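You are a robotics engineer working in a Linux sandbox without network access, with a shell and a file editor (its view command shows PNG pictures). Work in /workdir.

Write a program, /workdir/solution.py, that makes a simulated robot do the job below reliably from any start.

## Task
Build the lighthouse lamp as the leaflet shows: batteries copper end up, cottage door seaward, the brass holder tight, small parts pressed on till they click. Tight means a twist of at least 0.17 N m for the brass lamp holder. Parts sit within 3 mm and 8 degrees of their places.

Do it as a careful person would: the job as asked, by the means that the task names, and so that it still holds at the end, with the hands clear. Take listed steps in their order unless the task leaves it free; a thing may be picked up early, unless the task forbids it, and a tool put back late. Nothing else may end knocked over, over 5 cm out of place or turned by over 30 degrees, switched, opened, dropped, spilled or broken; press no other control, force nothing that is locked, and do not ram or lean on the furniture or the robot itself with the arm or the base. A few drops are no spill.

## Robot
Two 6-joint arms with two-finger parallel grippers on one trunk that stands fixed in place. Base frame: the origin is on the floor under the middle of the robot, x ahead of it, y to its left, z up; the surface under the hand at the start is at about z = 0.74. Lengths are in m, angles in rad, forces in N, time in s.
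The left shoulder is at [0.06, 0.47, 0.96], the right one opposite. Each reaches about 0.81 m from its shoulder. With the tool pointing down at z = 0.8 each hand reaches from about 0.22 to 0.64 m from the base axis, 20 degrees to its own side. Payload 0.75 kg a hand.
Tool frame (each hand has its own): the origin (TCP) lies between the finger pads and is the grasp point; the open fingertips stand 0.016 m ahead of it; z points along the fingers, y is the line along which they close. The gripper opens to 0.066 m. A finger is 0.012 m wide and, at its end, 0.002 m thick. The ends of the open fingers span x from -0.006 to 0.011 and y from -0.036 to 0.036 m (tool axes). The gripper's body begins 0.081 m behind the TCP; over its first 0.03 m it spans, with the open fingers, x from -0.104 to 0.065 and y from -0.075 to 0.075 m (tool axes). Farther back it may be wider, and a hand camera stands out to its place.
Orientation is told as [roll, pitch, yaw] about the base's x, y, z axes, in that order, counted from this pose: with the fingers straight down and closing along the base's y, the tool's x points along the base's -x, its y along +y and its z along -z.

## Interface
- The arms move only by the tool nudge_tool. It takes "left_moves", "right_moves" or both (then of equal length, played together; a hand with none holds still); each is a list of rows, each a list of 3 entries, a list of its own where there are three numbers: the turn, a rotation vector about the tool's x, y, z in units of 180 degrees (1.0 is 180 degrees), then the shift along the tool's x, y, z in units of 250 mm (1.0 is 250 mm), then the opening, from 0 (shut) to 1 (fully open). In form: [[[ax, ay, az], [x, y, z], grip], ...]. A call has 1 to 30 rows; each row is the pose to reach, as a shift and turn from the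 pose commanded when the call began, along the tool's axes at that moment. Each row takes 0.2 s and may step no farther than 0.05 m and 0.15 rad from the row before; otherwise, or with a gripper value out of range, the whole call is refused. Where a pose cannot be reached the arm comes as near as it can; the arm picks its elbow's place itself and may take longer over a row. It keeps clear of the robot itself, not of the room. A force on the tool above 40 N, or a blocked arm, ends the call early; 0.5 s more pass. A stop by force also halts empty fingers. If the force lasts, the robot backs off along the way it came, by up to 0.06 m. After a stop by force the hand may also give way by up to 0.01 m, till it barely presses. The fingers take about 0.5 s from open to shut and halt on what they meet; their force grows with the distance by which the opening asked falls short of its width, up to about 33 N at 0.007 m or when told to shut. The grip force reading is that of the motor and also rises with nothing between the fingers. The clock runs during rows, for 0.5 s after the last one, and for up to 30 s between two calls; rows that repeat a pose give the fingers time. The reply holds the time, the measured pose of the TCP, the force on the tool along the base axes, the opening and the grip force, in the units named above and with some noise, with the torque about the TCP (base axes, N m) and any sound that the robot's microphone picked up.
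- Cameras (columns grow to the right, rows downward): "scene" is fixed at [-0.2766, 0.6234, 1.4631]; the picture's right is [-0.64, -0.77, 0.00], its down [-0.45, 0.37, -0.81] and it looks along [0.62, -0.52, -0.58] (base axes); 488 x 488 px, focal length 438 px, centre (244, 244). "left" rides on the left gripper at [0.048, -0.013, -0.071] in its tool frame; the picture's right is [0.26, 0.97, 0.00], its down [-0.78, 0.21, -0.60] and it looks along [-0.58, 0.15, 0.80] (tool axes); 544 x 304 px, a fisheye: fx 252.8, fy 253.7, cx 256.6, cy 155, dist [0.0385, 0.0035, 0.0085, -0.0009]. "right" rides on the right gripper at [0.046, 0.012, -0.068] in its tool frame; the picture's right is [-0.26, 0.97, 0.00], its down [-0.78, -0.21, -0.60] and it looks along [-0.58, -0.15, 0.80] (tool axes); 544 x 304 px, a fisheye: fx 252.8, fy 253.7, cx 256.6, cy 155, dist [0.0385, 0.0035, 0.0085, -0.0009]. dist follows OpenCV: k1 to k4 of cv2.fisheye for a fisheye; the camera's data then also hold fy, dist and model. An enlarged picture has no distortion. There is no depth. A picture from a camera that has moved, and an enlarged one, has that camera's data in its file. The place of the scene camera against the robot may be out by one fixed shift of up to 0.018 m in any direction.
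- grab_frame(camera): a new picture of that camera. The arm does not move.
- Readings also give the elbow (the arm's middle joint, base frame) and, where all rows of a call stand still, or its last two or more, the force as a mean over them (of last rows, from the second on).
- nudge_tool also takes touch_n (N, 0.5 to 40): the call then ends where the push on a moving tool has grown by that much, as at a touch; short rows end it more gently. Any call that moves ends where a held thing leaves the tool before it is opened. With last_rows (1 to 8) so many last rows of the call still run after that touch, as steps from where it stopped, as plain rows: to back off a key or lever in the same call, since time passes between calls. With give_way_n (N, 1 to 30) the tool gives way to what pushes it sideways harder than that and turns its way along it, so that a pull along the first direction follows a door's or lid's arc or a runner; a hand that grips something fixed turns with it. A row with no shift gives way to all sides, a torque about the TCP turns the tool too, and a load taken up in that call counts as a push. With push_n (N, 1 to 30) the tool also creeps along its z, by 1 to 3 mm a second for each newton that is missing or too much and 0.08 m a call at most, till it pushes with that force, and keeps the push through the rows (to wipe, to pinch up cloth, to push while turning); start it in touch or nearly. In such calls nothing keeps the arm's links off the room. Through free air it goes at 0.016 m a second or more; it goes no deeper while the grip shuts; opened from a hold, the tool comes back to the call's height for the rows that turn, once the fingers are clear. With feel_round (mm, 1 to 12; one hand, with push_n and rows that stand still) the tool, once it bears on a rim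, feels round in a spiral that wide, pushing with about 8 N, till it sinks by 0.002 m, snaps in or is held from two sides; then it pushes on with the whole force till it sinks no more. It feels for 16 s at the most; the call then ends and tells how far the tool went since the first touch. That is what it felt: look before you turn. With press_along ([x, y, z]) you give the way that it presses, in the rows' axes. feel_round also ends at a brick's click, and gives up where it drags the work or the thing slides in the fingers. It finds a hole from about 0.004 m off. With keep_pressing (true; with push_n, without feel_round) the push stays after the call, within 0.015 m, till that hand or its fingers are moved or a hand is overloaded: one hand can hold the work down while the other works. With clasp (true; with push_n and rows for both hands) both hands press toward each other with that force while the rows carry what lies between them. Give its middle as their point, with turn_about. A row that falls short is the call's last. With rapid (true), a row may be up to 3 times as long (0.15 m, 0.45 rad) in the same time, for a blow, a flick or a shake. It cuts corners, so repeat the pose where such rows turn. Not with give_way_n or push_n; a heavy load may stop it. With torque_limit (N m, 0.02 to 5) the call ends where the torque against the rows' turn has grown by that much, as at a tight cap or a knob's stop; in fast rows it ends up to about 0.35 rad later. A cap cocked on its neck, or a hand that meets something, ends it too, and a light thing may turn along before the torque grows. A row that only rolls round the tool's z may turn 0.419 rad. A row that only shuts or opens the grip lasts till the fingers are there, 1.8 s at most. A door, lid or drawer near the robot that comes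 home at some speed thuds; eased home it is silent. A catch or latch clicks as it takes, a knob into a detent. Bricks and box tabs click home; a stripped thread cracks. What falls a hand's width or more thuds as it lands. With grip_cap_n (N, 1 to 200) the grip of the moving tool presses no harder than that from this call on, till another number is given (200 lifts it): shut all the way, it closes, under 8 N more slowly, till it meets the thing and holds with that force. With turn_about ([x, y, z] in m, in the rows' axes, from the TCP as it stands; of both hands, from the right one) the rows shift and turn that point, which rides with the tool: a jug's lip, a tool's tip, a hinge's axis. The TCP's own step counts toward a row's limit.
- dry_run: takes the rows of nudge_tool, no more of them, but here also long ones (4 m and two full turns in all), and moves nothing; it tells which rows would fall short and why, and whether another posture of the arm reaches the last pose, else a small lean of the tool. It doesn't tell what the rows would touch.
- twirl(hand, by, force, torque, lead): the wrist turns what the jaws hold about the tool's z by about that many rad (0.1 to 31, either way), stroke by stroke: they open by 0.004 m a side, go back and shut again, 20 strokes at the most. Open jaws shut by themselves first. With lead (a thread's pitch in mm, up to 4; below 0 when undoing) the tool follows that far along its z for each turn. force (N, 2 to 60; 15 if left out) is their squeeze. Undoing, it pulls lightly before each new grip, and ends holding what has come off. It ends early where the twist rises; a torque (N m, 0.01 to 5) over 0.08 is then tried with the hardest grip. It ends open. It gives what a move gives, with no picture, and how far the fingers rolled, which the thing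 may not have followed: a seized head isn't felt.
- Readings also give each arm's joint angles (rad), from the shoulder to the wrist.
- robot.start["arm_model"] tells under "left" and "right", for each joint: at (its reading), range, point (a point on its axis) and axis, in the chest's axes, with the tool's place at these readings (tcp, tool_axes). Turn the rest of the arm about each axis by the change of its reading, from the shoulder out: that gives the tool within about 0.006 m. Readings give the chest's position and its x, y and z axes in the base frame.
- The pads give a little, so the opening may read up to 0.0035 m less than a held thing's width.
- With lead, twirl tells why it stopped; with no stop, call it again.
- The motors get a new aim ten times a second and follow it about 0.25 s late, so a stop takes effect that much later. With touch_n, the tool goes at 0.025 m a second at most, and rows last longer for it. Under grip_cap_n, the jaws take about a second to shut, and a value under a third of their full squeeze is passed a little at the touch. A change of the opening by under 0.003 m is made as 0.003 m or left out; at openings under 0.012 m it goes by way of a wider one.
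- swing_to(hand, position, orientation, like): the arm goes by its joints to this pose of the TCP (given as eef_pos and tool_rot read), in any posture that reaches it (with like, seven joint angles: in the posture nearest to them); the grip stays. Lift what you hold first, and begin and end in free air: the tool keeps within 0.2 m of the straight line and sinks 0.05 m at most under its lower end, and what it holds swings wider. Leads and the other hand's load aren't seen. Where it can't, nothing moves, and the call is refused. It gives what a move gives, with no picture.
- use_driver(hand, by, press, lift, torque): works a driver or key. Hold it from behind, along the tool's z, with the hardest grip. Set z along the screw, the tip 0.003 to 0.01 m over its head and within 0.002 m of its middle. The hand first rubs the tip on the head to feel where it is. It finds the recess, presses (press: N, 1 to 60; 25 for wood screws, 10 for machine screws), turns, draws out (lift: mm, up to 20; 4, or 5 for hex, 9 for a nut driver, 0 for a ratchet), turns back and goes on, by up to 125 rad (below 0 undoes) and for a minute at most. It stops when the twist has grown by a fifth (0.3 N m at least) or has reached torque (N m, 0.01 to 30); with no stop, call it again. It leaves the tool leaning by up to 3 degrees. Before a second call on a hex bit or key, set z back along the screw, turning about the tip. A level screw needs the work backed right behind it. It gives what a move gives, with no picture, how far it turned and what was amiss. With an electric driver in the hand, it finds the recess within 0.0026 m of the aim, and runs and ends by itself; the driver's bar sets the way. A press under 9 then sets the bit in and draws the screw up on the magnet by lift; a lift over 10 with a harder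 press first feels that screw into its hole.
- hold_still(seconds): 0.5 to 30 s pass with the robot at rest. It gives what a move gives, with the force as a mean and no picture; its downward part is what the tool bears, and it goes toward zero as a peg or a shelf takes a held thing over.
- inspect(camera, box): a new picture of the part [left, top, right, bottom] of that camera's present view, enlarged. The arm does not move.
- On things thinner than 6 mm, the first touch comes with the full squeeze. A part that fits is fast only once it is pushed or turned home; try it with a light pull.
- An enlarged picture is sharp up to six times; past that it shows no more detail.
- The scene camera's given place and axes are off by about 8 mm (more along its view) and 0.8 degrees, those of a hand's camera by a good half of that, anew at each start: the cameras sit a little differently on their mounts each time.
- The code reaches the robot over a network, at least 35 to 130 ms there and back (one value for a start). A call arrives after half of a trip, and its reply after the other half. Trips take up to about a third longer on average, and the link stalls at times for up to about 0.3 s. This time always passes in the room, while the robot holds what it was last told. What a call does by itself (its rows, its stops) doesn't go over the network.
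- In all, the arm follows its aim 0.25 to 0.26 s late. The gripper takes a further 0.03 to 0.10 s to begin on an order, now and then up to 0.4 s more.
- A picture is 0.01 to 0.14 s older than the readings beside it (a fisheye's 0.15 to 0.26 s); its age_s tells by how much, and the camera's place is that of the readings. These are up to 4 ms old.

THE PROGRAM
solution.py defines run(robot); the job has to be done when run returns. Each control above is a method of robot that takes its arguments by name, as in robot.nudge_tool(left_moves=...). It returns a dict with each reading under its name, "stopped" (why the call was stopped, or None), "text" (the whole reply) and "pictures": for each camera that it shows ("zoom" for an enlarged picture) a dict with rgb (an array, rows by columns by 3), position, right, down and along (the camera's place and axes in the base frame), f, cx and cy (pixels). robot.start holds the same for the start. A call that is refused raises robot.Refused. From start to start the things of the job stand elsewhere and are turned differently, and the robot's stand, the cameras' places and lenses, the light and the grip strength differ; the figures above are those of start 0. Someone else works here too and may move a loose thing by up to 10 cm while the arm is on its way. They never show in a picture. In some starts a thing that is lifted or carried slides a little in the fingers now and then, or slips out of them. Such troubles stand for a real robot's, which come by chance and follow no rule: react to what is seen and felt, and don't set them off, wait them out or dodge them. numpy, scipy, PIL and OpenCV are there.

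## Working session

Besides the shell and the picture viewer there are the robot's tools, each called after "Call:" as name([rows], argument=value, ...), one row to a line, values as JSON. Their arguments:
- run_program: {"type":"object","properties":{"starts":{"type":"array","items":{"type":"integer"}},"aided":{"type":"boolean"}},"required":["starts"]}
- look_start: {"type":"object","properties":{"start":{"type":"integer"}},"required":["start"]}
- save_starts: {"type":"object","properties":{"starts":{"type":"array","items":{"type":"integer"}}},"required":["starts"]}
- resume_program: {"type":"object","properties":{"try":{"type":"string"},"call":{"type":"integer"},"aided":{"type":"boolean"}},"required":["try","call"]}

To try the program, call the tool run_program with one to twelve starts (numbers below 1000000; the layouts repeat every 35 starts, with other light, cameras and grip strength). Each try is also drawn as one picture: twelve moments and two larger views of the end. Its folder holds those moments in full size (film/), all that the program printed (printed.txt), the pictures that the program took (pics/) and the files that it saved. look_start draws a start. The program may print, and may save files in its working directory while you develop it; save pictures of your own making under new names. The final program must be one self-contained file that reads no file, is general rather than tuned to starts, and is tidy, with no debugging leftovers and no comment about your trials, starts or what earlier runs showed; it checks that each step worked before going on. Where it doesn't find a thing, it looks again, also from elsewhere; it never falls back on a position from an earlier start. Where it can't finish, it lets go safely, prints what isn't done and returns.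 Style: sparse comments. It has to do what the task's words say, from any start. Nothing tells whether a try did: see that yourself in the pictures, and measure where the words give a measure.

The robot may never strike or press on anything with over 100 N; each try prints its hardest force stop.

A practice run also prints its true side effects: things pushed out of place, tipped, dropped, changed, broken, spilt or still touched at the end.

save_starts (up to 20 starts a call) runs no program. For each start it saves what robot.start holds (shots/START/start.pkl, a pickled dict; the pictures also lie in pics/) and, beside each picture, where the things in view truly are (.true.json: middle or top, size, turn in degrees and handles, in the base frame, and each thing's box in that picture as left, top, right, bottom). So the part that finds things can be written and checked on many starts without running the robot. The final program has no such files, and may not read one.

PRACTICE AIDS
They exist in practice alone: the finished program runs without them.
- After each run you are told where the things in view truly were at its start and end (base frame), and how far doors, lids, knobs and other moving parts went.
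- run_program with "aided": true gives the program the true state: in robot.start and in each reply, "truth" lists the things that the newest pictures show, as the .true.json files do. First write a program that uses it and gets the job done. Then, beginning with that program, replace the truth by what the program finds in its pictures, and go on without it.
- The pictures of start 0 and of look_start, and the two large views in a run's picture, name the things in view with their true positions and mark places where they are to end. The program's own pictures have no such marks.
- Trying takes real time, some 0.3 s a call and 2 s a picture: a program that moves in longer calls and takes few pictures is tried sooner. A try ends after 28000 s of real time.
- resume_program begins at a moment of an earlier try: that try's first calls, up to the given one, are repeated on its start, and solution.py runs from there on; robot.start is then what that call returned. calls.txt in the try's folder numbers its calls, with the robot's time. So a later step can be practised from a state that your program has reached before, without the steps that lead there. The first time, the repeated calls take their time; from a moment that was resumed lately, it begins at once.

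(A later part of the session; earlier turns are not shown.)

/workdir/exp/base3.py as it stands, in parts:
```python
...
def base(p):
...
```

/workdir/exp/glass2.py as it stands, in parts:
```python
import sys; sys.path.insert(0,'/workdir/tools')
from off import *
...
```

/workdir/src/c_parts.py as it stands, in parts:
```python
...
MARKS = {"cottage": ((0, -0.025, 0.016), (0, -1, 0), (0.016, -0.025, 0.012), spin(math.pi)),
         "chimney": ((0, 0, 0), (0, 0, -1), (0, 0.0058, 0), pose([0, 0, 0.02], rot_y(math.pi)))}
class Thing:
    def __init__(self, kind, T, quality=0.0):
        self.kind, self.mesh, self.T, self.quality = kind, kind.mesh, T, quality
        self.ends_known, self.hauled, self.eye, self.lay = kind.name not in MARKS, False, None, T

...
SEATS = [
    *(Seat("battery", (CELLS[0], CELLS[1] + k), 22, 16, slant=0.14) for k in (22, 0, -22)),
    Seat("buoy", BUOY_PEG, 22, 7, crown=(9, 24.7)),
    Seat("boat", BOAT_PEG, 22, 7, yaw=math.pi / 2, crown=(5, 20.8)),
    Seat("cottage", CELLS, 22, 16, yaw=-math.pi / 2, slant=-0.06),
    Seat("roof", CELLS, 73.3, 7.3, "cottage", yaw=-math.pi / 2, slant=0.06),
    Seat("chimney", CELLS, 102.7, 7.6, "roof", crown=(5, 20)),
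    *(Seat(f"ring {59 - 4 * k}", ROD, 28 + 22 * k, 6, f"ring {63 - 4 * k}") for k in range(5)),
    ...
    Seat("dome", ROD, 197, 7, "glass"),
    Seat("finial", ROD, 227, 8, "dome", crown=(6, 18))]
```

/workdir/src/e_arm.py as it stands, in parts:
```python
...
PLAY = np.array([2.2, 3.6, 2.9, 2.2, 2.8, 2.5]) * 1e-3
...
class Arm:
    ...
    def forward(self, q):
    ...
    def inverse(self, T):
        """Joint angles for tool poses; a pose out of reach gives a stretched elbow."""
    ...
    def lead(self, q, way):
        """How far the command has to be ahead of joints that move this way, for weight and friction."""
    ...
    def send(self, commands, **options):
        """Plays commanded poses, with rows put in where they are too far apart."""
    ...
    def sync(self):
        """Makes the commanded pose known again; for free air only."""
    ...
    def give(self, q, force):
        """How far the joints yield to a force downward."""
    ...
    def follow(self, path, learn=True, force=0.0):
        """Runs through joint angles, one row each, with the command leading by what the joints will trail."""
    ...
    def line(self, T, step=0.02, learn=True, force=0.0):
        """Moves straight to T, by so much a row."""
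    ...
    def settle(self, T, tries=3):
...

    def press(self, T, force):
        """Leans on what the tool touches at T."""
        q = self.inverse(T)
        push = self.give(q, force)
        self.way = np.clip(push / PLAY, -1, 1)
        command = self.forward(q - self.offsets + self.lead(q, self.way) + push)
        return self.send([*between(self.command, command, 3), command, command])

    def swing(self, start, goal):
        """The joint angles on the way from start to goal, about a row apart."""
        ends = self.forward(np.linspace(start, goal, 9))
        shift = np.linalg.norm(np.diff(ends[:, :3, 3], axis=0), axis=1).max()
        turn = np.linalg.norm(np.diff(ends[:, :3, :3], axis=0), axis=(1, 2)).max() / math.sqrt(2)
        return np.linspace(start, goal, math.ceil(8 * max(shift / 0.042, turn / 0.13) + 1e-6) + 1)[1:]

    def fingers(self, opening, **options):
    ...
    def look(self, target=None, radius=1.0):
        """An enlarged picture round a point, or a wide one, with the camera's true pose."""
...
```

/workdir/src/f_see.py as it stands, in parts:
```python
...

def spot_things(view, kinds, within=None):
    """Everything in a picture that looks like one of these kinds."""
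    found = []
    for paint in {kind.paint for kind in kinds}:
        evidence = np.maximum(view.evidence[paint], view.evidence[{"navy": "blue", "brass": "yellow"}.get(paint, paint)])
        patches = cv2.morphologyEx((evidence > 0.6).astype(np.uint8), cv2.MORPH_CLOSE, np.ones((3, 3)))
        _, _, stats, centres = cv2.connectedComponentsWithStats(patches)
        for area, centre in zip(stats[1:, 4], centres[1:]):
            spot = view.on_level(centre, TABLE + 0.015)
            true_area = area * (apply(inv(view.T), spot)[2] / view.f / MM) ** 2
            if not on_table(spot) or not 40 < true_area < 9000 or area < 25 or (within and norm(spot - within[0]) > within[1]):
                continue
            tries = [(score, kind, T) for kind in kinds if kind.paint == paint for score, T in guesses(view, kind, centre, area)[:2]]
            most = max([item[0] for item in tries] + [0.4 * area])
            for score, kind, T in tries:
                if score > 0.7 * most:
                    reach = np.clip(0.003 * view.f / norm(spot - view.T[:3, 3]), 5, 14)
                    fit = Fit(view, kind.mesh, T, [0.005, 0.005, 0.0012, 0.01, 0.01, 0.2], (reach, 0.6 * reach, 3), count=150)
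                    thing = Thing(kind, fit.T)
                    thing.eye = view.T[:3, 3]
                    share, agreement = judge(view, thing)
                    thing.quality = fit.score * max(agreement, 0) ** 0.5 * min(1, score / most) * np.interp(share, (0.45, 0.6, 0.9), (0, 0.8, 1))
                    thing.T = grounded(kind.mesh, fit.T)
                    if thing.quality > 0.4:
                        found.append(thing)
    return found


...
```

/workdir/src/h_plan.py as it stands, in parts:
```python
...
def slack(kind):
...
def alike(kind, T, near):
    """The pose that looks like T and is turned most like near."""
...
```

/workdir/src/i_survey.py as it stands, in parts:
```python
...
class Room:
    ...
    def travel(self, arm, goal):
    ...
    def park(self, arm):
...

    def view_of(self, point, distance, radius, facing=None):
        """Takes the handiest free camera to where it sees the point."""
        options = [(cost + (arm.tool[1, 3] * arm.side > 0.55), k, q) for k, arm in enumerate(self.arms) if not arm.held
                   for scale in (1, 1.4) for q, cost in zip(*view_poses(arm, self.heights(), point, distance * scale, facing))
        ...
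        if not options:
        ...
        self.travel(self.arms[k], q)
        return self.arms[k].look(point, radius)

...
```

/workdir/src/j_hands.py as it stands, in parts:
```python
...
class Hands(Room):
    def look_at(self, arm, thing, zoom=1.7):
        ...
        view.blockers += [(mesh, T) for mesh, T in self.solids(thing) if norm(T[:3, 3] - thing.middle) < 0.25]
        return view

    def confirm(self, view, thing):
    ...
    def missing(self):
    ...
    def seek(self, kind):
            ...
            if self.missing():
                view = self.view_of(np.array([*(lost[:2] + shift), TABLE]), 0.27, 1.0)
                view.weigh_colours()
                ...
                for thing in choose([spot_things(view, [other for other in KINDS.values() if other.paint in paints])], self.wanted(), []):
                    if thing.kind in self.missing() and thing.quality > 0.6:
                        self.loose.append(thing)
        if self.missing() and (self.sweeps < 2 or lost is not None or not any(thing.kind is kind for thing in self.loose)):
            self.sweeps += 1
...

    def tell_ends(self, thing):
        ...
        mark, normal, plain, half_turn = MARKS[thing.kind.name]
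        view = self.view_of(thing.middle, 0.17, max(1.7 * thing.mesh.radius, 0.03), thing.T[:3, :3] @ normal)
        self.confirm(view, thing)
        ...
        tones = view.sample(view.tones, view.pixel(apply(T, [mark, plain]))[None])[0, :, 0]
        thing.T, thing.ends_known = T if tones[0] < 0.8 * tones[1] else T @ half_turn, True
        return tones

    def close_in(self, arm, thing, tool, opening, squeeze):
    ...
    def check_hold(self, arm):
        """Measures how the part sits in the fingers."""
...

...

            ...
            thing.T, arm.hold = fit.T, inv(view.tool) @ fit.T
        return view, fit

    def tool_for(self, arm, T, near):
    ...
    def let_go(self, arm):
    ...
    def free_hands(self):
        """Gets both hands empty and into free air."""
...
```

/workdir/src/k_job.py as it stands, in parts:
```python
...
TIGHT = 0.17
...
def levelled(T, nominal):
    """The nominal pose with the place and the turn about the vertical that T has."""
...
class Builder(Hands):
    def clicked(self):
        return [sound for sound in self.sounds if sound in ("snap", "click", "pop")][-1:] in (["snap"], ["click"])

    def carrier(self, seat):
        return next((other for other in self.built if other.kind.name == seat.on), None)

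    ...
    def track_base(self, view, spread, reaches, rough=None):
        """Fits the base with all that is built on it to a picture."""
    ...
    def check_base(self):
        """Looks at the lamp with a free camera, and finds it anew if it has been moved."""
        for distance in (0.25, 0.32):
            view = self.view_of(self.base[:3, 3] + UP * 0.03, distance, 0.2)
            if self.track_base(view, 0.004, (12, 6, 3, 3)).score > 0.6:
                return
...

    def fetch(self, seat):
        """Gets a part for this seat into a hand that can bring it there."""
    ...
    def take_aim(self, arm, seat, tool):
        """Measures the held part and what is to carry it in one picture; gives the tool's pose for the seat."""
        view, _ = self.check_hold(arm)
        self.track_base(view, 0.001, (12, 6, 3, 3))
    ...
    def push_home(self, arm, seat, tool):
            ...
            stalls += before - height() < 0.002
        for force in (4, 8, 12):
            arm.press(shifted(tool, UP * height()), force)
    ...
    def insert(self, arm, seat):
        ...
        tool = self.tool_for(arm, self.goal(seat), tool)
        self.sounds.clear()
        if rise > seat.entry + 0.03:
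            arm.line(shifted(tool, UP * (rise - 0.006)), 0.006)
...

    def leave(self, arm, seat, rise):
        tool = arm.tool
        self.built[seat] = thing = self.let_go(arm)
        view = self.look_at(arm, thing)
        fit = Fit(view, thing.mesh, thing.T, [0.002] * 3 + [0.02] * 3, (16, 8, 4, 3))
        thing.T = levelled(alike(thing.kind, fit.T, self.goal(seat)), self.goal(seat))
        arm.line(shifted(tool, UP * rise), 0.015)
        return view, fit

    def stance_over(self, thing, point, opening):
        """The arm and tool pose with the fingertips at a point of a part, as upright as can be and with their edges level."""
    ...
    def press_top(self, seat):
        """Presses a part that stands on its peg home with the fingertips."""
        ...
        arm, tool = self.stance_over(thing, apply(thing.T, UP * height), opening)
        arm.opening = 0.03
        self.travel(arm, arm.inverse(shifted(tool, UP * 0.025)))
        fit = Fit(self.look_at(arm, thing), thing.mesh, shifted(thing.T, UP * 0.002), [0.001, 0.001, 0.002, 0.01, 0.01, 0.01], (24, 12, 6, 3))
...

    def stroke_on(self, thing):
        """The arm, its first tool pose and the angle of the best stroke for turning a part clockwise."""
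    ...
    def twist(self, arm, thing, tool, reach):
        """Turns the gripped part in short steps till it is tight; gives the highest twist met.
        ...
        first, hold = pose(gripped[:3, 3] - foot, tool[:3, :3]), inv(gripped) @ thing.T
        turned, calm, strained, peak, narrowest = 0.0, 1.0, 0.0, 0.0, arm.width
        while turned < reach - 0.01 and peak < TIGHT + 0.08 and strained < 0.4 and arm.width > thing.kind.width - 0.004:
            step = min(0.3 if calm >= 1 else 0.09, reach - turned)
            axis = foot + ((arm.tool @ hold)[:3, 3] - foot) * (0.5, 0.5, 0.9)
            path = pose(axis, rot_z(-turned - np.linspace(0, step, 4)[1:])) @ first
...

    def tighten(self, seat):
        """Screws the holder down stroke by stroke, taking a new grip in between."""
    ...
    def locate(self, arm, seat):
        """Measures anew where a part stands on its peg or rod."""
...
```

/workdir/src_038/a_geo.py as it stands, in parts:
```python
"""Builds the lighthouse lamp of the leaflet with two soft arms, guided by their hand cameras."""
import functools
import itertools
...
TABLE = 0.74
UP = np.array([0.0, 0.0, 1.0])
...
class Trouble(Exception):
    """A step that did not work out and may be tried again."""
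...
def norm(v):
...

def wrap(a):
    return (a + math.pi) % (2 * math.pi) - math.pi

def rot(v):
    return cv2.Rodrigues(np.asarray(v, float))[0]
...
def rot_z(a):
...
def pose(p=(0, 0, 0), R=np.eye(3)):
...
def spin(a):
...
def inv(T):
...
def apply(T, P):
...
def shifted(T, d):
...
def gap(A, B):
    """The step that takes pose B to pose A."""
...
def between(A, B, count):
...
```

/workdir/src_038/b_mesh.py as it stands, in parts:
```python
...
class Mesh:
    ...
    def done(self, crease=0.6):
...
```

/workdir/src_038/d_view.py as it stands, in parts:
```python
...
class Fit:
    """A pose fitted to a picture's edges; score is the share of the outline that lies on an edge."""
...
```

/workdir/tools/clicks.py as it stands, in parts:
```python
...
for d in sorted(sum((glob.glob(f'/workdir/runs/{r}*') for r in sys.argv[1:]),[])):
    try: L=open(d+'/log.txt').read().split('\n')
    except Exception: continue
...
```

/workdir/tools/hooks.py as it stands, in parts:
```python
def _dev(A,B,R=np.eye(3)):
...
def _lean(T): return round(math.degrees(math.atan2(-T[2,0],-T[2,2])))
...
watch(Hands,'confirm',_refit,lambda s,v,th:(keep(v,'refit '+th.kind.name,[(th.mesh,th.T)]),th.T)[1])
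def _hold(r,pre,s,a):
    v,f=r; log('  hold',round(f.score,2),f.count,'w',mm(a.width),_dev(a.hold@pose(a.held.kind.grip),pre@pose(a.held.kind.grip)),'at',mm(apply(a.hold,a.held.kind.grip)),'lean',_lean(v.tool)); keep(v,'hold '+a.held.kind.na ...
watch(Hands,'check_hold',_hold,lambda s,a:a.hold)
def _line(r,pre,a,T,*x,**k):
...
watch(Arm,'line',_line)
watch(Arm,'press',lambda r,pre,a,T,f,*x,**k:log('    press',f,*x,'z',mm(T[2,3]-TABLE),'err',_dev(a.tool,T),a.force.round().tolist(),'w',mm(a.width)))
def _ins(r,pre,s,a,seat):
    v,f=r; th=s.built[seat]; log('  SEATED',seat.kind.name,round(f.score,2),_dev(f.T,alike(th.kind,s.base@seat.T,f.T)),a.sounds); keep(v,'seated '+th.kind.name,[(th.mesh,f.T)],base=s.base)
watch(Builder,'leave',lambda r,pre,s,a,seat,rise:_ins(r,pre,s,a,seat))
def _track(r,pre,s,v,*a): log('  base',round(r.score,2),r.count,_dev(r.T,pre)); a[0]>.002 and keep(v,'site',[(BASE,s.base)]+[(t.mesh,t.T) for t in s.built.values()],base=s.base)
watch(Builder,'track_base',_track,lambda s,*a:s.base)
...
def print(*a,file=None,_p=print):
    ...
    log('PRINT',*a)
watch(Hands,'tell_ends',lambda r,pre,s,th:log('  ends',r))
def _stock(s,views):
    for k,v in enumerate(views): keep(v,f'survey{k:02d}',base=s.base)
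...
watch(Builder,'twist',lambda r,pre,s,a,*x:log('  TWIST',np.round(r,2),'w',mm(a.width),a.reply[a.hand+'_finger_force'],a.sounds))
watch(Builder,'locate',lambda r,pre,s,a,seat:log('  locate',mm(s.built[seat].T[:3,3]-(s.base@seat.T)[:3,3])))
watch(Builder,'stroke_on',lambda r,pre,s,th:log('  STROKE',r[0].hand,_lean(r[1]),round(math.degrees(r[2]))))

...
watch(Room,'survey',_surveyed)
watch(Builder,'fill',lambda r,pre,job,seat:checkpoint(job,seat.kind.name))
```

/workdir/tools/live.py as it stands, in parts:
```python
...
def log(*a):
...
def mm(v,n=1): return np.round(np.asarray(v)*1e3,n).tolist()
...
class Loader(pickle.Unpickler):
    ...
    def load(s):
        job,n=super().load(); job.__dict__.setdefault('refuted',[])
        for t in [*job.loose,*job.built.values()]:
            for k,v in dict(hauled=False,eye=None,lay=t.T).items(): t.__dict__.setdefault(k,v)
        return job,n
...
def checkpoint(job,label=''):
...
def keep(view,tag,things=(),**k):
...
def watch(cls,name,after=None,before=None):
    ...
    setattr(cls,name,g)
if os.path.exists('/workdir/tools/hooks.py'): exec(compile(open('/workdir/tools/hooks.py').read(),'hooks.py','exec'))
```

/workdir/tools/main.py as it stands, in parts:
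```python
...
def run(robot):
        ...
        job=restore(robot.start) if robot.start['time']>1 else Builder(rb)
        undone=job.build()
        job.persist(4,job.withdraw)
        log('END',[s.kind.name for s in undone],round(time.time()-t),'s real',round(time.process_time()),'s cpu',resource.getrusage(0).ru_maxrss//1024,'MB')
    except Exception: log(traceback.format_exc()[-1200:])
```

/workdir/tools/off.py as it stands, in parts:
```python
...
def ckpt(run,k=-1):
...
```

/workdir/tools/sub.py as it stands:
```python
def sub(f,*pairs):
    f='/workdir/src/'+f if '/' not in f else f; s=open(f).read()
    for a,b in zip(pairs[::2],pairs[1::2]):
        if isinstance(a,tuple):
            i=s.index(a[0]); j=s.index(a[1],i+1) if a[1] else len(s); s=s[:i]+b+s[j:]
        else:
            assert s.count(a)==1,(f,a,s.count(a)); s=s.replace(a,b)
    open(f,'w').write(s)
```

```bash
cd /workdir; grep -B7 -A3 -E "left the|slipped|no longer|thud" runs/0{35,36,37,38,40}_start*/log.txt | cut -d/ -f2- | sed 's/\/log.txt//' | cut -c1-200 | head -70
```

```text
038_start4-829     press 6 z 262.1 err [0.9, 0.1, -0.8] [-0.1, 0.1, -0.1] [-0.0, 0.0, 11.0] w 6.7
038_start4-830     press 10 z 261.3 err [0.8, 0.5, -0.6] [-0.1, 0.1, -0.1] [2.0, -2.0, 16.0] w 7.0
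038_start4-831     press 14 z 260.7 err [0.6, 0.9, -0.4] [0.0, 0.1, -0.1] [-1.0, 0.0, 16.0] w 7.4
038_start4-832     press 18 z 260.3 err [-0.2, 1.7, -0.8] [0.3, 0.2, -0.1] [-0.0, 0.0, 18.0] w 7.7
038_start4-833    REPLY nudge_tool None heard: snap
038_start4-833     press 22 z 259.5 err [0.2, 0.7, -0.9] [0.3, -0.1, -0.2] [-0.0, -0.0, 21.0] w 8.3
038_start4-834     press 1 z 258.7 err [0.3, -0.0, 0.4] [0.0, 0.0, 0.0] [2.0, -2.0, 7.0] w 8.0
038_start4:835    REPLY nudge_tool stopped in row 3 (left hand): the held thing left the tool; the commanded pose is now the measured one stopped in row 3 (left hand): the held thing left the tool; th
038_start4-835   TROUBLE in line : the left arm was held up
038_start4-835   TROUBLE in fill : the left arm was held up
038_start4-835 PRINT Setback: the left arm was held up.
--
040_start1-420     press 10 z 139.9 err [0.2, -0.5, -1.0] [0.0, -0.1, -0.2] [1.0, -0.0, 11.0] w 4.6
040_start1-421     press 1 z 138.9 err [-0.1, -0.1, 0.2] [-0.0, -0.0, 0.0] [-1.0, 1.0, 3.0] w 4.6
040_start1-423 CHECKPOINT 8 chimney t 816.3
040_start1-423 PLAN ring 59 [586.0, 255.0, 755.0] 0 left lean 45 halt None 0.2s
040_start1-425   refit ring 59 True 0.93 [1.0, 1.0, -0.6] [-0.4, 0.0, 0.0]
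040_start1-429     line z 46.7 err [-0.6, 0.2, -0.8] [-0.1, -0.2, 0.2] [4.0, -0.0, -3.0]
040_start1-430   hold 0.9 518 w 56.0 [-0.4, -1.2, -0.7] [0.3, -0.0, 0.1] at [4.5, -1.2, 8.4] lean 46
040_start1:431    REPLY nudge_tool stopped in row 6 (left hand): the held thing left the tool; the commanded pose is now the measured one heard: thud | stopped in row 6 (left hand): the held thing lef
040_start1-431   TROUBLE in fill : the left arm was held up
040_start1-431 PRINT Setback: the left arm was held up.
040_start1-434   base 0.81 408 [0.6, 1.4, 0.9] [-0.0, -0.0, 0.1]
--
040_start8-410   SEATED ring 55 0.96 [-0.6, 0.9, 0.6] [0.0, -0.2, 0.0] []
040_start8-411 CHECKPOINT 10 ring 55 t 774.7
040_start8-411 HAUL finial [635.0, -107.0, 746.0] 90 None 0.2s
040_start8-411 PLAN ring 51 [335.0, 476.0, 754.0] 0 left lean 23 halt None 0.3s
040_start8-413   refit ring 51 True 0.85 [0.8, 0.3, 0.5] [-0.2, -0.2, 0.0]
040_start8-417     line z 50.8 err [0.3, -0.2, 0.2] [0.2, -0.0, -0.1] [2.0, 1.0, -3.0]
040_start8-418   hold 0.95 590 w 46.4 [-1.5, 1.1, 0.6] [0.1, 0.0, -0.2] at [2.0, 1.1, 13.5] lean 22
040_start8:419    REPLY nudge_tool stopped in row 4 (left hand): the held thing left the tool; the commanded pose is now the measured one stopped in row 4 (left hand): the held thing left the tool; th
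040_start8-419   TROUBLE in fill : the left arm was held up
040_start8-419 PRINT Setback: the left arm was held up.
040_start8-422   base 0.94 378 [-0.6, 0.5, 0.5] [0.2, -0.1, -0.4]
```

```bash
cd /workdir; grep -h SEATED runs/0{38,40}_start*/log.txt | sed 's/ring /ring/' | python3 -c "
import sys,re,collections,numpy as np
D=collections.defaultdict(list)
for l in sys.stdin:
    w=l.split(); v=[float(x) for x in re.findall(r'-?\d+\.\d+',l)]; D[w[2]].append(v[:7])
for k,v in D.items():
    v=np.array(v); print(k,len(v),'score min',v[:,0].min(),'lat max',np.hypot(v[:,1],v[:,2]).max().round(1),'z',v[:,3].min(),v[:,3].max(),'tilt',np.hypot(v[:,4],v[:,5]).max().round(1),'yaw',abs(v[:,6]).max())
"
```

```text
battery 31 score min 0.79 lat max 2.6 z -1.4 1.1 tilt 3.1 yaw 0.0
buoy 9 score min 0.99 lat max 1.6 z -0.1 0.5 tilt 0.3 yaw 0.0
boat 8 score min 0.8 lat max 1.6 z -1.3 0.2 tilt 3.3 yaw 1.1
cottage 8 score min 0.88 lat max 2.0 z 0.4 1.7 tilt 0.5 yaw 0.4
roof 8 score min 0.92 lat max 2.0 z -0.7 1.4 tilt 0.5 yaw 0.9
chimney 7 score min 0.96 lat max 3.6 z 0.0 1.6 tilt 4.0 yaw 0.0
ring59 7 score min 0.97 lat max 1.1 z -0.2 0.9 tilt 0.4 yaw 0.0
ring55 7 score min 0.96 lat max 1.6 z -0.4 0.7 tilt 0.4 yaw 0.0
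ring51 7 score min 0.9 lat max 2.0 z -0.2 0.9 tilt 0.2 yaw 0.0
ring47 7 score min 0.93 lat max 2.7 z -0.3 0.7 tilt 0.2 yaw 0.0
ring43 7 score min 0.86 lat max 3.5 z 0.0 0.9 tilt 0.3 yaw 0.0
gallery 7 score min 0.94 lat max 1.4 z -0.3 0.9 tilt 0.2 yaw 0.0
holder 7 score min 0.94 lat max 1.0 z -0.6 0.4 tilt 1.2 yaw 0.0
bulb 6 score min 0.86 lat max 15.2 z -4.8 -2.8 tilt 2.0 yaw 0.0
glass 5 score min 0.91 lat max 3.1 z -0.0 1.0 tilt 0.4 yaw 0.0
dome 5 score min 0.96 lat max 2.8 z -0.2 0.7 tilt 0.4 yaw 0.0
finial 4 score min 0.89 lat max 4.5 z -0.0 1.1 tilt 2.9 yaw 0.0
```

```bash
cd /workdir; diff <(cat src_038/*.py | wc -l) <(cat src/*.py | wc -l); grep -n '"glass"' src/*.py | cut -c1-160; ls -la src
```

```text
1c1
< 1781
---
> 1877
src/c_parts.py:120:    Kind("glass", lathe([17.8, 0, 21.1, 0, 21.1, 4, 21.1, 50, 21.1, 54, 17.8, 54, 17.8, 50, 17.8, 4, 17.8, 0],
src/c_parts.py:121:                        ["black", "black", "glass", "black", "black", "black", "glass", "black"]), "black", (42, 42)),
src/c_parts.py:167:    Seat("glass", ROD, 150, 7, "gallery"),
src/c_parts.py:168:    Seat("dome", ROD, 197, 7, "glass"),
src/d_view.py:7:    "glass": (-0.04, -0.10, -0.45, 0.04, 0.14, 0.30), "hole": (0.00, 0.00, -0.90, 0.06, 0.16, 0.20),
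total 124
drwxr-xr-x  2 agent agent  4096 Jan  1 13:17 .
drwxr-xr-x 11 agent agent  4096 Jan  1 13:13 ..
-rw-r--r--  1 agent agent  2416 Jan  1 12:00 a_geo.py
-rw-r--r--  1 agent agent  5257 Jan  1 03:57 b_mesh.py
-rw-r--r--  1 agent agent  8632 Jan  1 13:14 c_parts.py
-rw-r--r--  1 agent agent  9695 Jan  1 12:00 d_view.py
-rw-r--r--  1 agent agent 10903 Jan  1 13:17 e_arm.py
-rw-r--r--  1 agent agent  5216 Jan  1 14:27 f_see.py
-rw-r--r--  1 agent agent  5356 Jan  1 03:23 g_room.py
-rw-r--r--  1 agent agent  7814 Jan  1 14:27 h_plan.py
-rw-r--r--  1 agent agent 10852 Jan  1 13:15 i_survey.py
-rw-r--r--  1 agent agent 10985 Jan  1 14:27 j_hands.py
-rw-r--r--  1 agent agent 17248 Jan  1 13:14 k_job.py
```

```bash
cd /workdir; rm -rf src_040; cp -r src src_040; cat > /tmp/e1.py <<'EOF'
import sys; sys.path.insert(0,'/workdir/tools')
from sub import sub
sub('c_parts.py',
 '["black", "black", "glass", "black", "black", "black", "glass", "black"]','["black", "black", "any", "black"] * 2',
 'self.ends_known, self.hauled, self.eye, self.lay = kind.name not in MARKS, False, None, T',
 'self.ends_known, self.hauled, self.fast, self.eye, self.lay = kind.name not in MARKS, False, False, None, T',
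 'crown=(5, 20.8)','crown=(0, 20.8)','crown=(5, 20))','crown=(0, 20))')
sub('d_view.py','    "glass": (-0.04, -0.10, -0.45, 0.04, 0.14, 0.30), "hole"','    "hole"')
sub('e_arm.py',
 ('    def press(self, T, force):','    def swing('),
'''    def press(self, T, force, sway=0.0):
        """Leans on what the tool touches at T, and rocks it to and fro in all directions by sway."""
        q = self.inverse(T)
        push = self.give(q, force)
        self.way = np.clip(push / PLAY, -1, 1)
        command = self.forward(q - self.offsets + self.lead(q, self.way) + push)
        rocking = shifted(command, sway * np.repeat(rot_z(2.75 * np.arange(8 * bool(sway)))[:, 0], 3, 0))
        return self.send([*between(self.command, command, 3), *rocking, command, command])

''')
sub('f_see.py','def spot_things(view, kinds, within=None):','def spot_things(view, kinds):',
 ' or area < 25 or (within and norm(spot - within[0]) > within[1]):',' or area < 25:')
sub('i_survey.py',
 'def view_of(self, point, distance, radius, facing=None):\n        """Takes the handiest free camera to where it sees the point."""',
 'def viewer(self, point, distance, facing=None):\n        """Takes the handiest free arm to where its camera sees the point."""',
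 'return self.arms[k].look(point, radius)','return self.arms[k]')
sub('j_hands.py',
 'view = self.view_of(np.array([*(lost[:2] + shift), TABLE]), 0.27, 1.0)',
 'spot = np.array([*(lost[:2] + shift), TABLE])\n                view = self.viewer(spot, 0.27).look(spot)',
 'thing.quality > 0.6:','thing.quality > 0.55:',
 '''        if self.missing() and (self.sweeps < 2 or lost is not None or not any(thing.kind is kind for thing in self.loose)):''',
 '''        if self.missing() and self.sweeps < (7 if lost is not None or not any(thing.kind is kind for thing in self.loose) else 2):''',
 'view = self.view_of(thing.middle, 0.17, max(1.7 * thing.mesh.radius, 0.03), thing.T[:3, :3] @ normal)',
 'view = self.look_at(self.viewer(thing.middle, 0.17, thing.T[:3, :3] @ normal), thing)',
 'else T @ half_turn, True\n        return tones\n','else T @ half_turn, True\n',
 'return view, fit\n','return view\n')
sub('k_job.py',
 ('    def clicked(self):','    def carrier('),
'''    done, upset = 0, False

    def clicked(self):
        return [sound for sound in self.sounds if sound in ("snap", "click", "pop")][-1:] in (["snap"], ["click"])

''',
 ('        for distance in (0.25, 0.32):','            if self.track_base(view, 0.004'),
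'''        for seat, thing in self.built.items():
            thing.T = levelled(self.base @ seat.T, thing.T)
        for distance in (0.25, 0.32):
            middle = self.base[:3, 3] + UP * 0.03
            view = self.viewer(middle, distance).look(middle, 0.2)
''',
 '    def fetch(self, seat):',
'''    def locate(self, view, seat):
        """Measures how a part stands in its seat."""
        thing, goal = self.built[seat], self.goal(seat)
        fit = Fit(view, thing.mesh, thing.T, [0.002] * 3 + [0.02] * 3, (24, 12, 6, 3))
        T = alike(thing.kind, fit.T, goal)
        off = gap(T, goal)
        if fit.score < 0.55 or norm(off[:2]) > 0.007 or off[2] > 0.003 or norm(off[3:]) > 0.14:
            raise Trouble(f"the {seat.kind.name} is not seen in its place")
        thing.T = shifted(levelled(T, goal), UP * off[2] * (seat is HOLDER))

    def check_last(self):
        """Looks at the part last put in from two sides, and counts it as loose again if it is not in its seat."""
        seat, thing = list(self.built.items())[-1]
        if thing.fast or seat.crown and self.clicked():
            return
        for facing in (None, np.array([0.0, 1.0, 0.0])):
            view = self.look_at(self.viewer(thing.middle, 0.17, facing), thing)
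            with contextlib.suppress(Trouble):
                return self.locate(view, seat)
        self.loose.append(self.built.pop(seat))
        self.done, thing.T = len(self.built), Fit(view, thing.mesh, thing.T, [0.005] * 3 + [0.1] * 3, (40, 24, 12, 6, 3)).T

    def fetch(self, seat):''',
 'view, _ = self.check_hold(arm)','view = self.check_hold(arm)',
 'for force in (4, 8, 12):','for force in range(4, 25 if seat.crown else 13, 4):',
 '        self.sounds.clear()\n        if rise','        if rise',
 ('    def leave(self, arm, seat, rise):','    def stance_over('),
'''    def leave(self, arm, seat, rise):
        tool = arm.tool
        self.built[seat] = self.let_go(arm)
        view = self.look_at(arm, self.built[seat])
        arm.line(shifted(tool, UP * rise), 0.015)
        self.locate(view, seat)

''',
 ('        arm.opening = 0.03\n','    def stroke_on('),
'''        arm.opening, was = 0.03, thing.middle
        self.travel(arm, arm.inverse(shifted(tool, UP * 0.025)))
        self.locate(self.look_at(arm, thing), seat)
        tool = shifted(tool, (thing.middle - was) * (1, 1, 0) + UP * 0.002)
        arm.fingers(opening)
        arm.line(shifted(tool, UP * 0.009), 0.006)
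        arm.settle(shifted(tool, UP * 0.008))
        arm.line(shifted(tool, -UP * 0.001), 0.0015, force=1.5)
        for force in (8, 14, 19, 24, 28, 31):
            off = arm.tool[:3, 3] - tool[:3, 3]
            if self.clicked() or norm(off[:2]) > 0.005 or not arm.press(shifted(tool, UP * off[2]), force, 0.0001 * force * (force > 8)):
                break
        arm.sync()
        arm.press(arm.tool, 1)
        arm.line(shifted(tool, UP * 0.025), 0.008, learn=False)
        if not self.clicked():
            raise Trouble(f"the {seat.kind.name} has not clicked")

''',
 '''        turned, calm, strained, peak, narrowest = 0.0, 1.0, 0.0, 0.0, arm.width
''','''        anchor = levelled(self.goal(HOLDER), thing.T)[:3, 3]
        turned, calm, strained, peak, narrowest = 0.0, 1.0, 0.0, 0.0, arm.width
''',
 'axis = foot + ((arm.tool @ hold)[:3, 3] - foot) * (0.5, 0.5, 0.9)','axis = anchor + ((arm.tool @ hold)[:3, 3] - anchor) * (0.5, 0.5, 0.9)',
 ('    def tighten(self, seat):',''),
'''    def tighten(self):
        """Screws the holder down stroke by stroke, taking a new grip in between."""
        thing = self.built[HOLDER]
        arm, tool, reach = self.stroke_on(thing)
        hold, arm.opening, stalls = inv(thing.T) @ tool, slack(thing.kind), 0
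        self.travel(arm, arm.inverse(shifted(tool, UP * 0.025)))
        self.locate(self.look_at(arm, thing), HOLDER)
        arm.line(thing.T @ hold, 0.006)
        for _ in range(math.ceil(7 * 2 * math.pi / reach)):
            self.locate(self.look_at(arm, thing), HOLDER)
            arm.settle(thing.T @ hold)
            arm.fingers(0)
            thing.fast = True
            peak, turned = self.twist(arm, thing, thing.T @ hold, reach)
            arm.fingers(slack(thing.kind))
            stalls += peak > 0.12
            if peak > TIGHT + 0.04 or stalls > 5:
                break
            arm.follow(arm.inverse(thing.T @ spin(-np.linspace(turned, 0, math.ceil(turned / 0.13) + 2)[1:]) @ hold), learn=False)
        view = self.look_at(arm, thing)
        arm.line(shifted(arm.tool, UP * 0.025), 0.008)
        if peak <= TIGHT + 0.04:
            raise Trouble("the holder is not tight")
        with contextlib.suppress(Trouble):
            self.locate(view, HOLDER)
        self.upset = True

    def advance(self):
        """Does the next step of the leaflet."""
        seat = SEATS[self.done]
        if seat not in self.built:
            self.insert(self.fetch(seat), seat)
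        if seat.crown and not self.clicked():
            self.press_top(seat)
        if seat is HOLDER:
            self.tighten()
        self.built[seat].fast |= bool(seat.crown)
        self.sounds.clear()
        self.done += 1

    def recover(self):
        """Empties the hands, and sees how the lamp stands."""
        for arm, seat in itertools.product(self.arms, SEATS[self.done:][:1]):
            if arm.held and arm.held.kind is seat.kind and seat.crown and self.clicked():
                self.built[seat] = self.let_go(arm)
        self.free_hands()
        if self.base is not None:
            self.check_base()
        if self.built:
            self.check_last()

    def persist(self, tries, step):
        """Does a step, and again with emptied hands if it goes wrong; tells whether it was done."""
        for _ in range(tries):
            try:
                if self.upset:
                    self.recover()
                self.upset = False
                step()
                return True
            except Trouble as trouble:
                print(f"Setback: {trouble}.")
                self.upset = True
        return False

    def withdraw(self):
        self.free_hands()
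        for arm in self.arms:
            self.park(arm)

    def build(self):
        if self.base is not None or self.persist(3, self.survey):
            for _ in range(len(SEATS) + 6):
                self.persist(3, self.clear_ahead)
                if not self.persist(12, self.advance) or self.done == len(SEATS):
                    break
        for _ in range(4):
            with contextlib.suppress(Trouble):
                return self.withdraw()


def run(robot):
    builder = Builder(robot)
    builder.build()
    undone = ", ".join(seat.kind.name for seat in SEATS[builder.done:])
    print(f"Not done: {undone}." if undone else "The lamp is built.")
''')
sub('c_parts.py','''crown=(6, 18))]
''','''crown=(6, 18))]
HOLDER = next(seat for seat in SEATS if seat.kind.name == "holder")
''')
sub('a_geo.py','import functools','import contextlib\nimport functools')
EOF
python3 /tmp/e1.py && grep -n "view_of" src/*.py tools/*.py
```

```text
(no output)
```

```bash
cd /workdir; cat > /tmp/e2.py <<'EOF'
import sys; sys.path.insert(0,'/workdir/tools')
from sub import sub
s=open('/workdir/src/k_job.py').read().replace('upset','unsure'); open('/workdir/src/k_job.py','w').write(s)
sub('k_job.py',
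 '''        view = self.look_at(arm, thing)
        arm.line(shifted(arm.tool, UP * 0.025), 0.008)
        if peak <= TIGHT + 0.04:
            raise Trouble("the holder is not tight")
        with contextlib.suppress(Trouble):
            self.locate(view, HOLDER)
''','''        arm.line(shifted(arm.tool, UP * 0.025), 0.008)
        if peak <= TIGHT + 0.04:
            raise Trouble("the holder is not tight")
''')
sub('/workdir/tools/hooks.py',
 ('def _hold(','watch(Hands,\'check_hold\''),
'''import collections
FITS=collections.deque(maxlen=14)
watch(Fit,'__init__',lambda r,pre,f,*a,**k:FITS.append(f))
def _hold(v,pre,s,a):
    f=next((f for f in FITS if f.T is a.held.T),FITS[-1]); log('  hold',round(f.score,2),f.count,'w',mm(a.width),_dev(a.hold@pose(a.held.kind.grip),pre@pose(a.held.kind.grip)),'at',mm(apply(a.hold,a.held.kind.grip)),'lean',_lean(v.tool)); keep(v,'hold '+a.held.kind.name,[(a.held.mesh,f.T)],prior=v.tool@pre,base=s.base)
''',
 "log('    press',f,*x,","log('    press',f,*mm(x),",
 ('def _ins(','def _track('),
'''_locate=Builder.locate
def _loc(s,v,seat):
    th=s.built[seat]; goal=s.goal(seat)
    try: _locate(s,v,seat)
    finally:
        f=FITS[-1]; log('  SEATED',seat.kind.name,round(f.score,2),_dev(f.T,alike(th.kind,goal,f.T)),s.sounds); keep(v,'seated '+th.kind.name,[(th.mesh,f.T)],base=s.base)
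Builder.locate=_loc
''',
 "watch(Hands,'tell_ends',lambda r,pre,s,th:log('  ends',r))\n","",
 "watch(Builder,'locate',lambda r,pre,s,a,seat:log('  locate',mm(s.built[seat].T[:3,3]-(s.base@seat.T)[:3,3])))\n","",
 "watch(Builder,'fill',lambda r,pre,job,seat:checkpoint(job,seat.kind.name))","watch(Builder,'advance',lambda r,pre,job:checkpoint(job,SEATS[job.done-1].kind.name))")
sub('/workdir/tools/live.py',"dict(hauled=False,eye=None,lay=t.T)","dict(hauled=False,eye=None,lay=t.T,fast=False)",
 "job.__dict__.setdefault('refuted',[])","job.__dict__.setdefault('refuted',[]); job.__dict__.setdefault('done',len(job.built))")
sub('/workdir/tools/main.py',"""        undone=job.build()
        job.persist(4,job.withdraw)
""","""        job.build(); undone=SEATS[job.done:]
""")
EOF
python3 /tmp/e2.py; cat tools/clicks.py; python3 -c "
import sys; sys.path.insert(0,'tools')
from off import *
job=ckpt('040_start7',8); print(job.done,len(job.built))
"; python3 -m pyflakes --version 2>&1 | head -1
```

```text
import sys,glob,re
for d in sorted(sum((glob.glob(f'/workdir/runs/{r}*') for r in sys.argv[1:]),[])):
    try: L=open(d+'/log.txt').read().split('\n')
    except Exception: continue
    out=[]; name=None; over=None
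    for i,l in enumerate(L):
        m=re.search(r'PLAN (\w+)',l)
        if m: name=m[1]; over=None
        if 'OVER' in l: over=round(abs(float(l.split('[')[1].split()[1]))*57)
        if 'heard: snap' in l:
            n=L[i+1]; m=re.search(r'press (\d+).*err \[(.*?)\].*\] \[.*?\] ',n)
            f=re.findall(r'\[(.*?)\]',n)
            out.append(f"{name}:{m[1] if m else n.split()[1]}/{f[2].split(', ')[2][:-2] if len(f)>2 else ''}"+('g' if over is None else f'(l{over})'))
        if 'has not clicked' in l and 'PRINT' in l: out.append(name+':NO')
    print(d.split('/')[-1],' '.join(out))
8 8
python3.13: No module named pyflakes
```

```bash
cd /workdir; cat > tools/build.py <<'EOF'
"""build.py [out] : joins the sources and checks names"""
import glob,ast,builtins,sys,re,symtable
text="\n\n\n".join(open(f).read().strip("\n") for f in sorted(glob.glob('/workdir/src/*.py')))+"\n"
top=symtable.symtable(text,'s','exec'); known={s.get_name() for s in top.get_symbols() if s.is_assigned() or s.is_imported() or s.is_namespace()}|set(dir(builtins))
def walk(t):
    for s in t.get_symbols():
        if s.is_global() and s.is_referenced() and s.get_name() not in known: print('undefined',s.get_name(),'in',t.get_name())
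        if t.get_type()=='function' and s.is_local() and not s.is_referenced() and not s.get_name().startswith(('_','.')) and s.get_name()!='self' and not any(s.get_name() in [x.get_name() for x in c.get_symbols()] for c in t.get_children()): print('unused',s.get_name(),'in',t.get_name())
    for c in t.get_children(): walk(c)
walk(top); tree=ast.parse(text)
for n in ast.walk(tree):
    if isinstance(n,(ast.FunctionDef,ast.ClassDef)) and not n.name.startswith('__') and len(re.findall(r'\b'+n.name+r'\b',text))<2: print('never used',n.name)
defined={n.name for n in ast.walk(tree) if isinstance(n,ast.FunctionDef)}|{n.attr for n in ast.walk(tree) if isinstance(n,ast.Attribute) and isinstance(n.ctx,ast.Store)}|{n.id for n in ast.walk(tree) if isinstance(n,ast.Name) and isinstance(n.ctx,ast.Store)}
for n in ast.walk(tree):
    if isinstance(n,ast.Attribute) and isinstance(n.value,ast.Name) and n.value.id in('self','arm','thing','seat','kind','view') and n.attr not in defined: print('no attribute',n.attr,n.lineno)
print(text.count('\n'),'lines, longest',max(map(len,text.split('\n'))))
if sys.argv[1:]: open(sys.argv[1],'w').write(text)
EOF
python3 tools/build.py; cp tools/main.py solution.py; rm -rf runs/0[0-2]* runs/03[0-4]*; free -m | head -2
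```

```text
unused A in between
unused B in between
unused at in lathe
unused t in lathe
unused at in block
unused a in block
unused b in block
unused z in block
unused half in boat_mesh
unused h in leaflet_mesh
unused table in weigh_colours
unused evidence in ignore
unused q in jacobian
unused width in finger_points
unused x0 in finger_points
unused x1 in finger_points
unused y0 in finger_points
unused y1 in finger_points
unused inward in stops
unused least in stops
unused kind in holds_of
unused heights in __init__
unused opening in __init__
unused rise in __init__
unused back_off in __init__
unused shallow in plan
unused hidden in plan
unused R in rough_grip
unused offsets in rough_grip
unused base in misfit
unused arm in misfit
unused robot in __init__
unused point in viewer
unused distance in viewer
unused facing in viewer
unused point in varied_postures
unused paints in seek
unused grip in check_hold
unused seat in clear_ahead
unused tool in slides
unused goal in slides
unused opening in stance_over
unused costs in stroke_on
never used wrap
1906 lines, longest 157
               total        used        free      shared  buff/cache   available
Mem:            3984         384        3496          13         340        3600
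```

```bash
cd /workdir; sed -i "/print('unused'/d" tools/build.py; python3 - <<'EOF'
import sys; sys.path.insert(0,'/workdir/tools')
from sub import sub
sub('a_geo.py',('def wrap(a):','def rot(v):'),'')
EOF
grep -n "wrap(" tools/*.py | grep -v wraps | head; python3 tools/build.py
```

```text
1902 lines, longest 157
```

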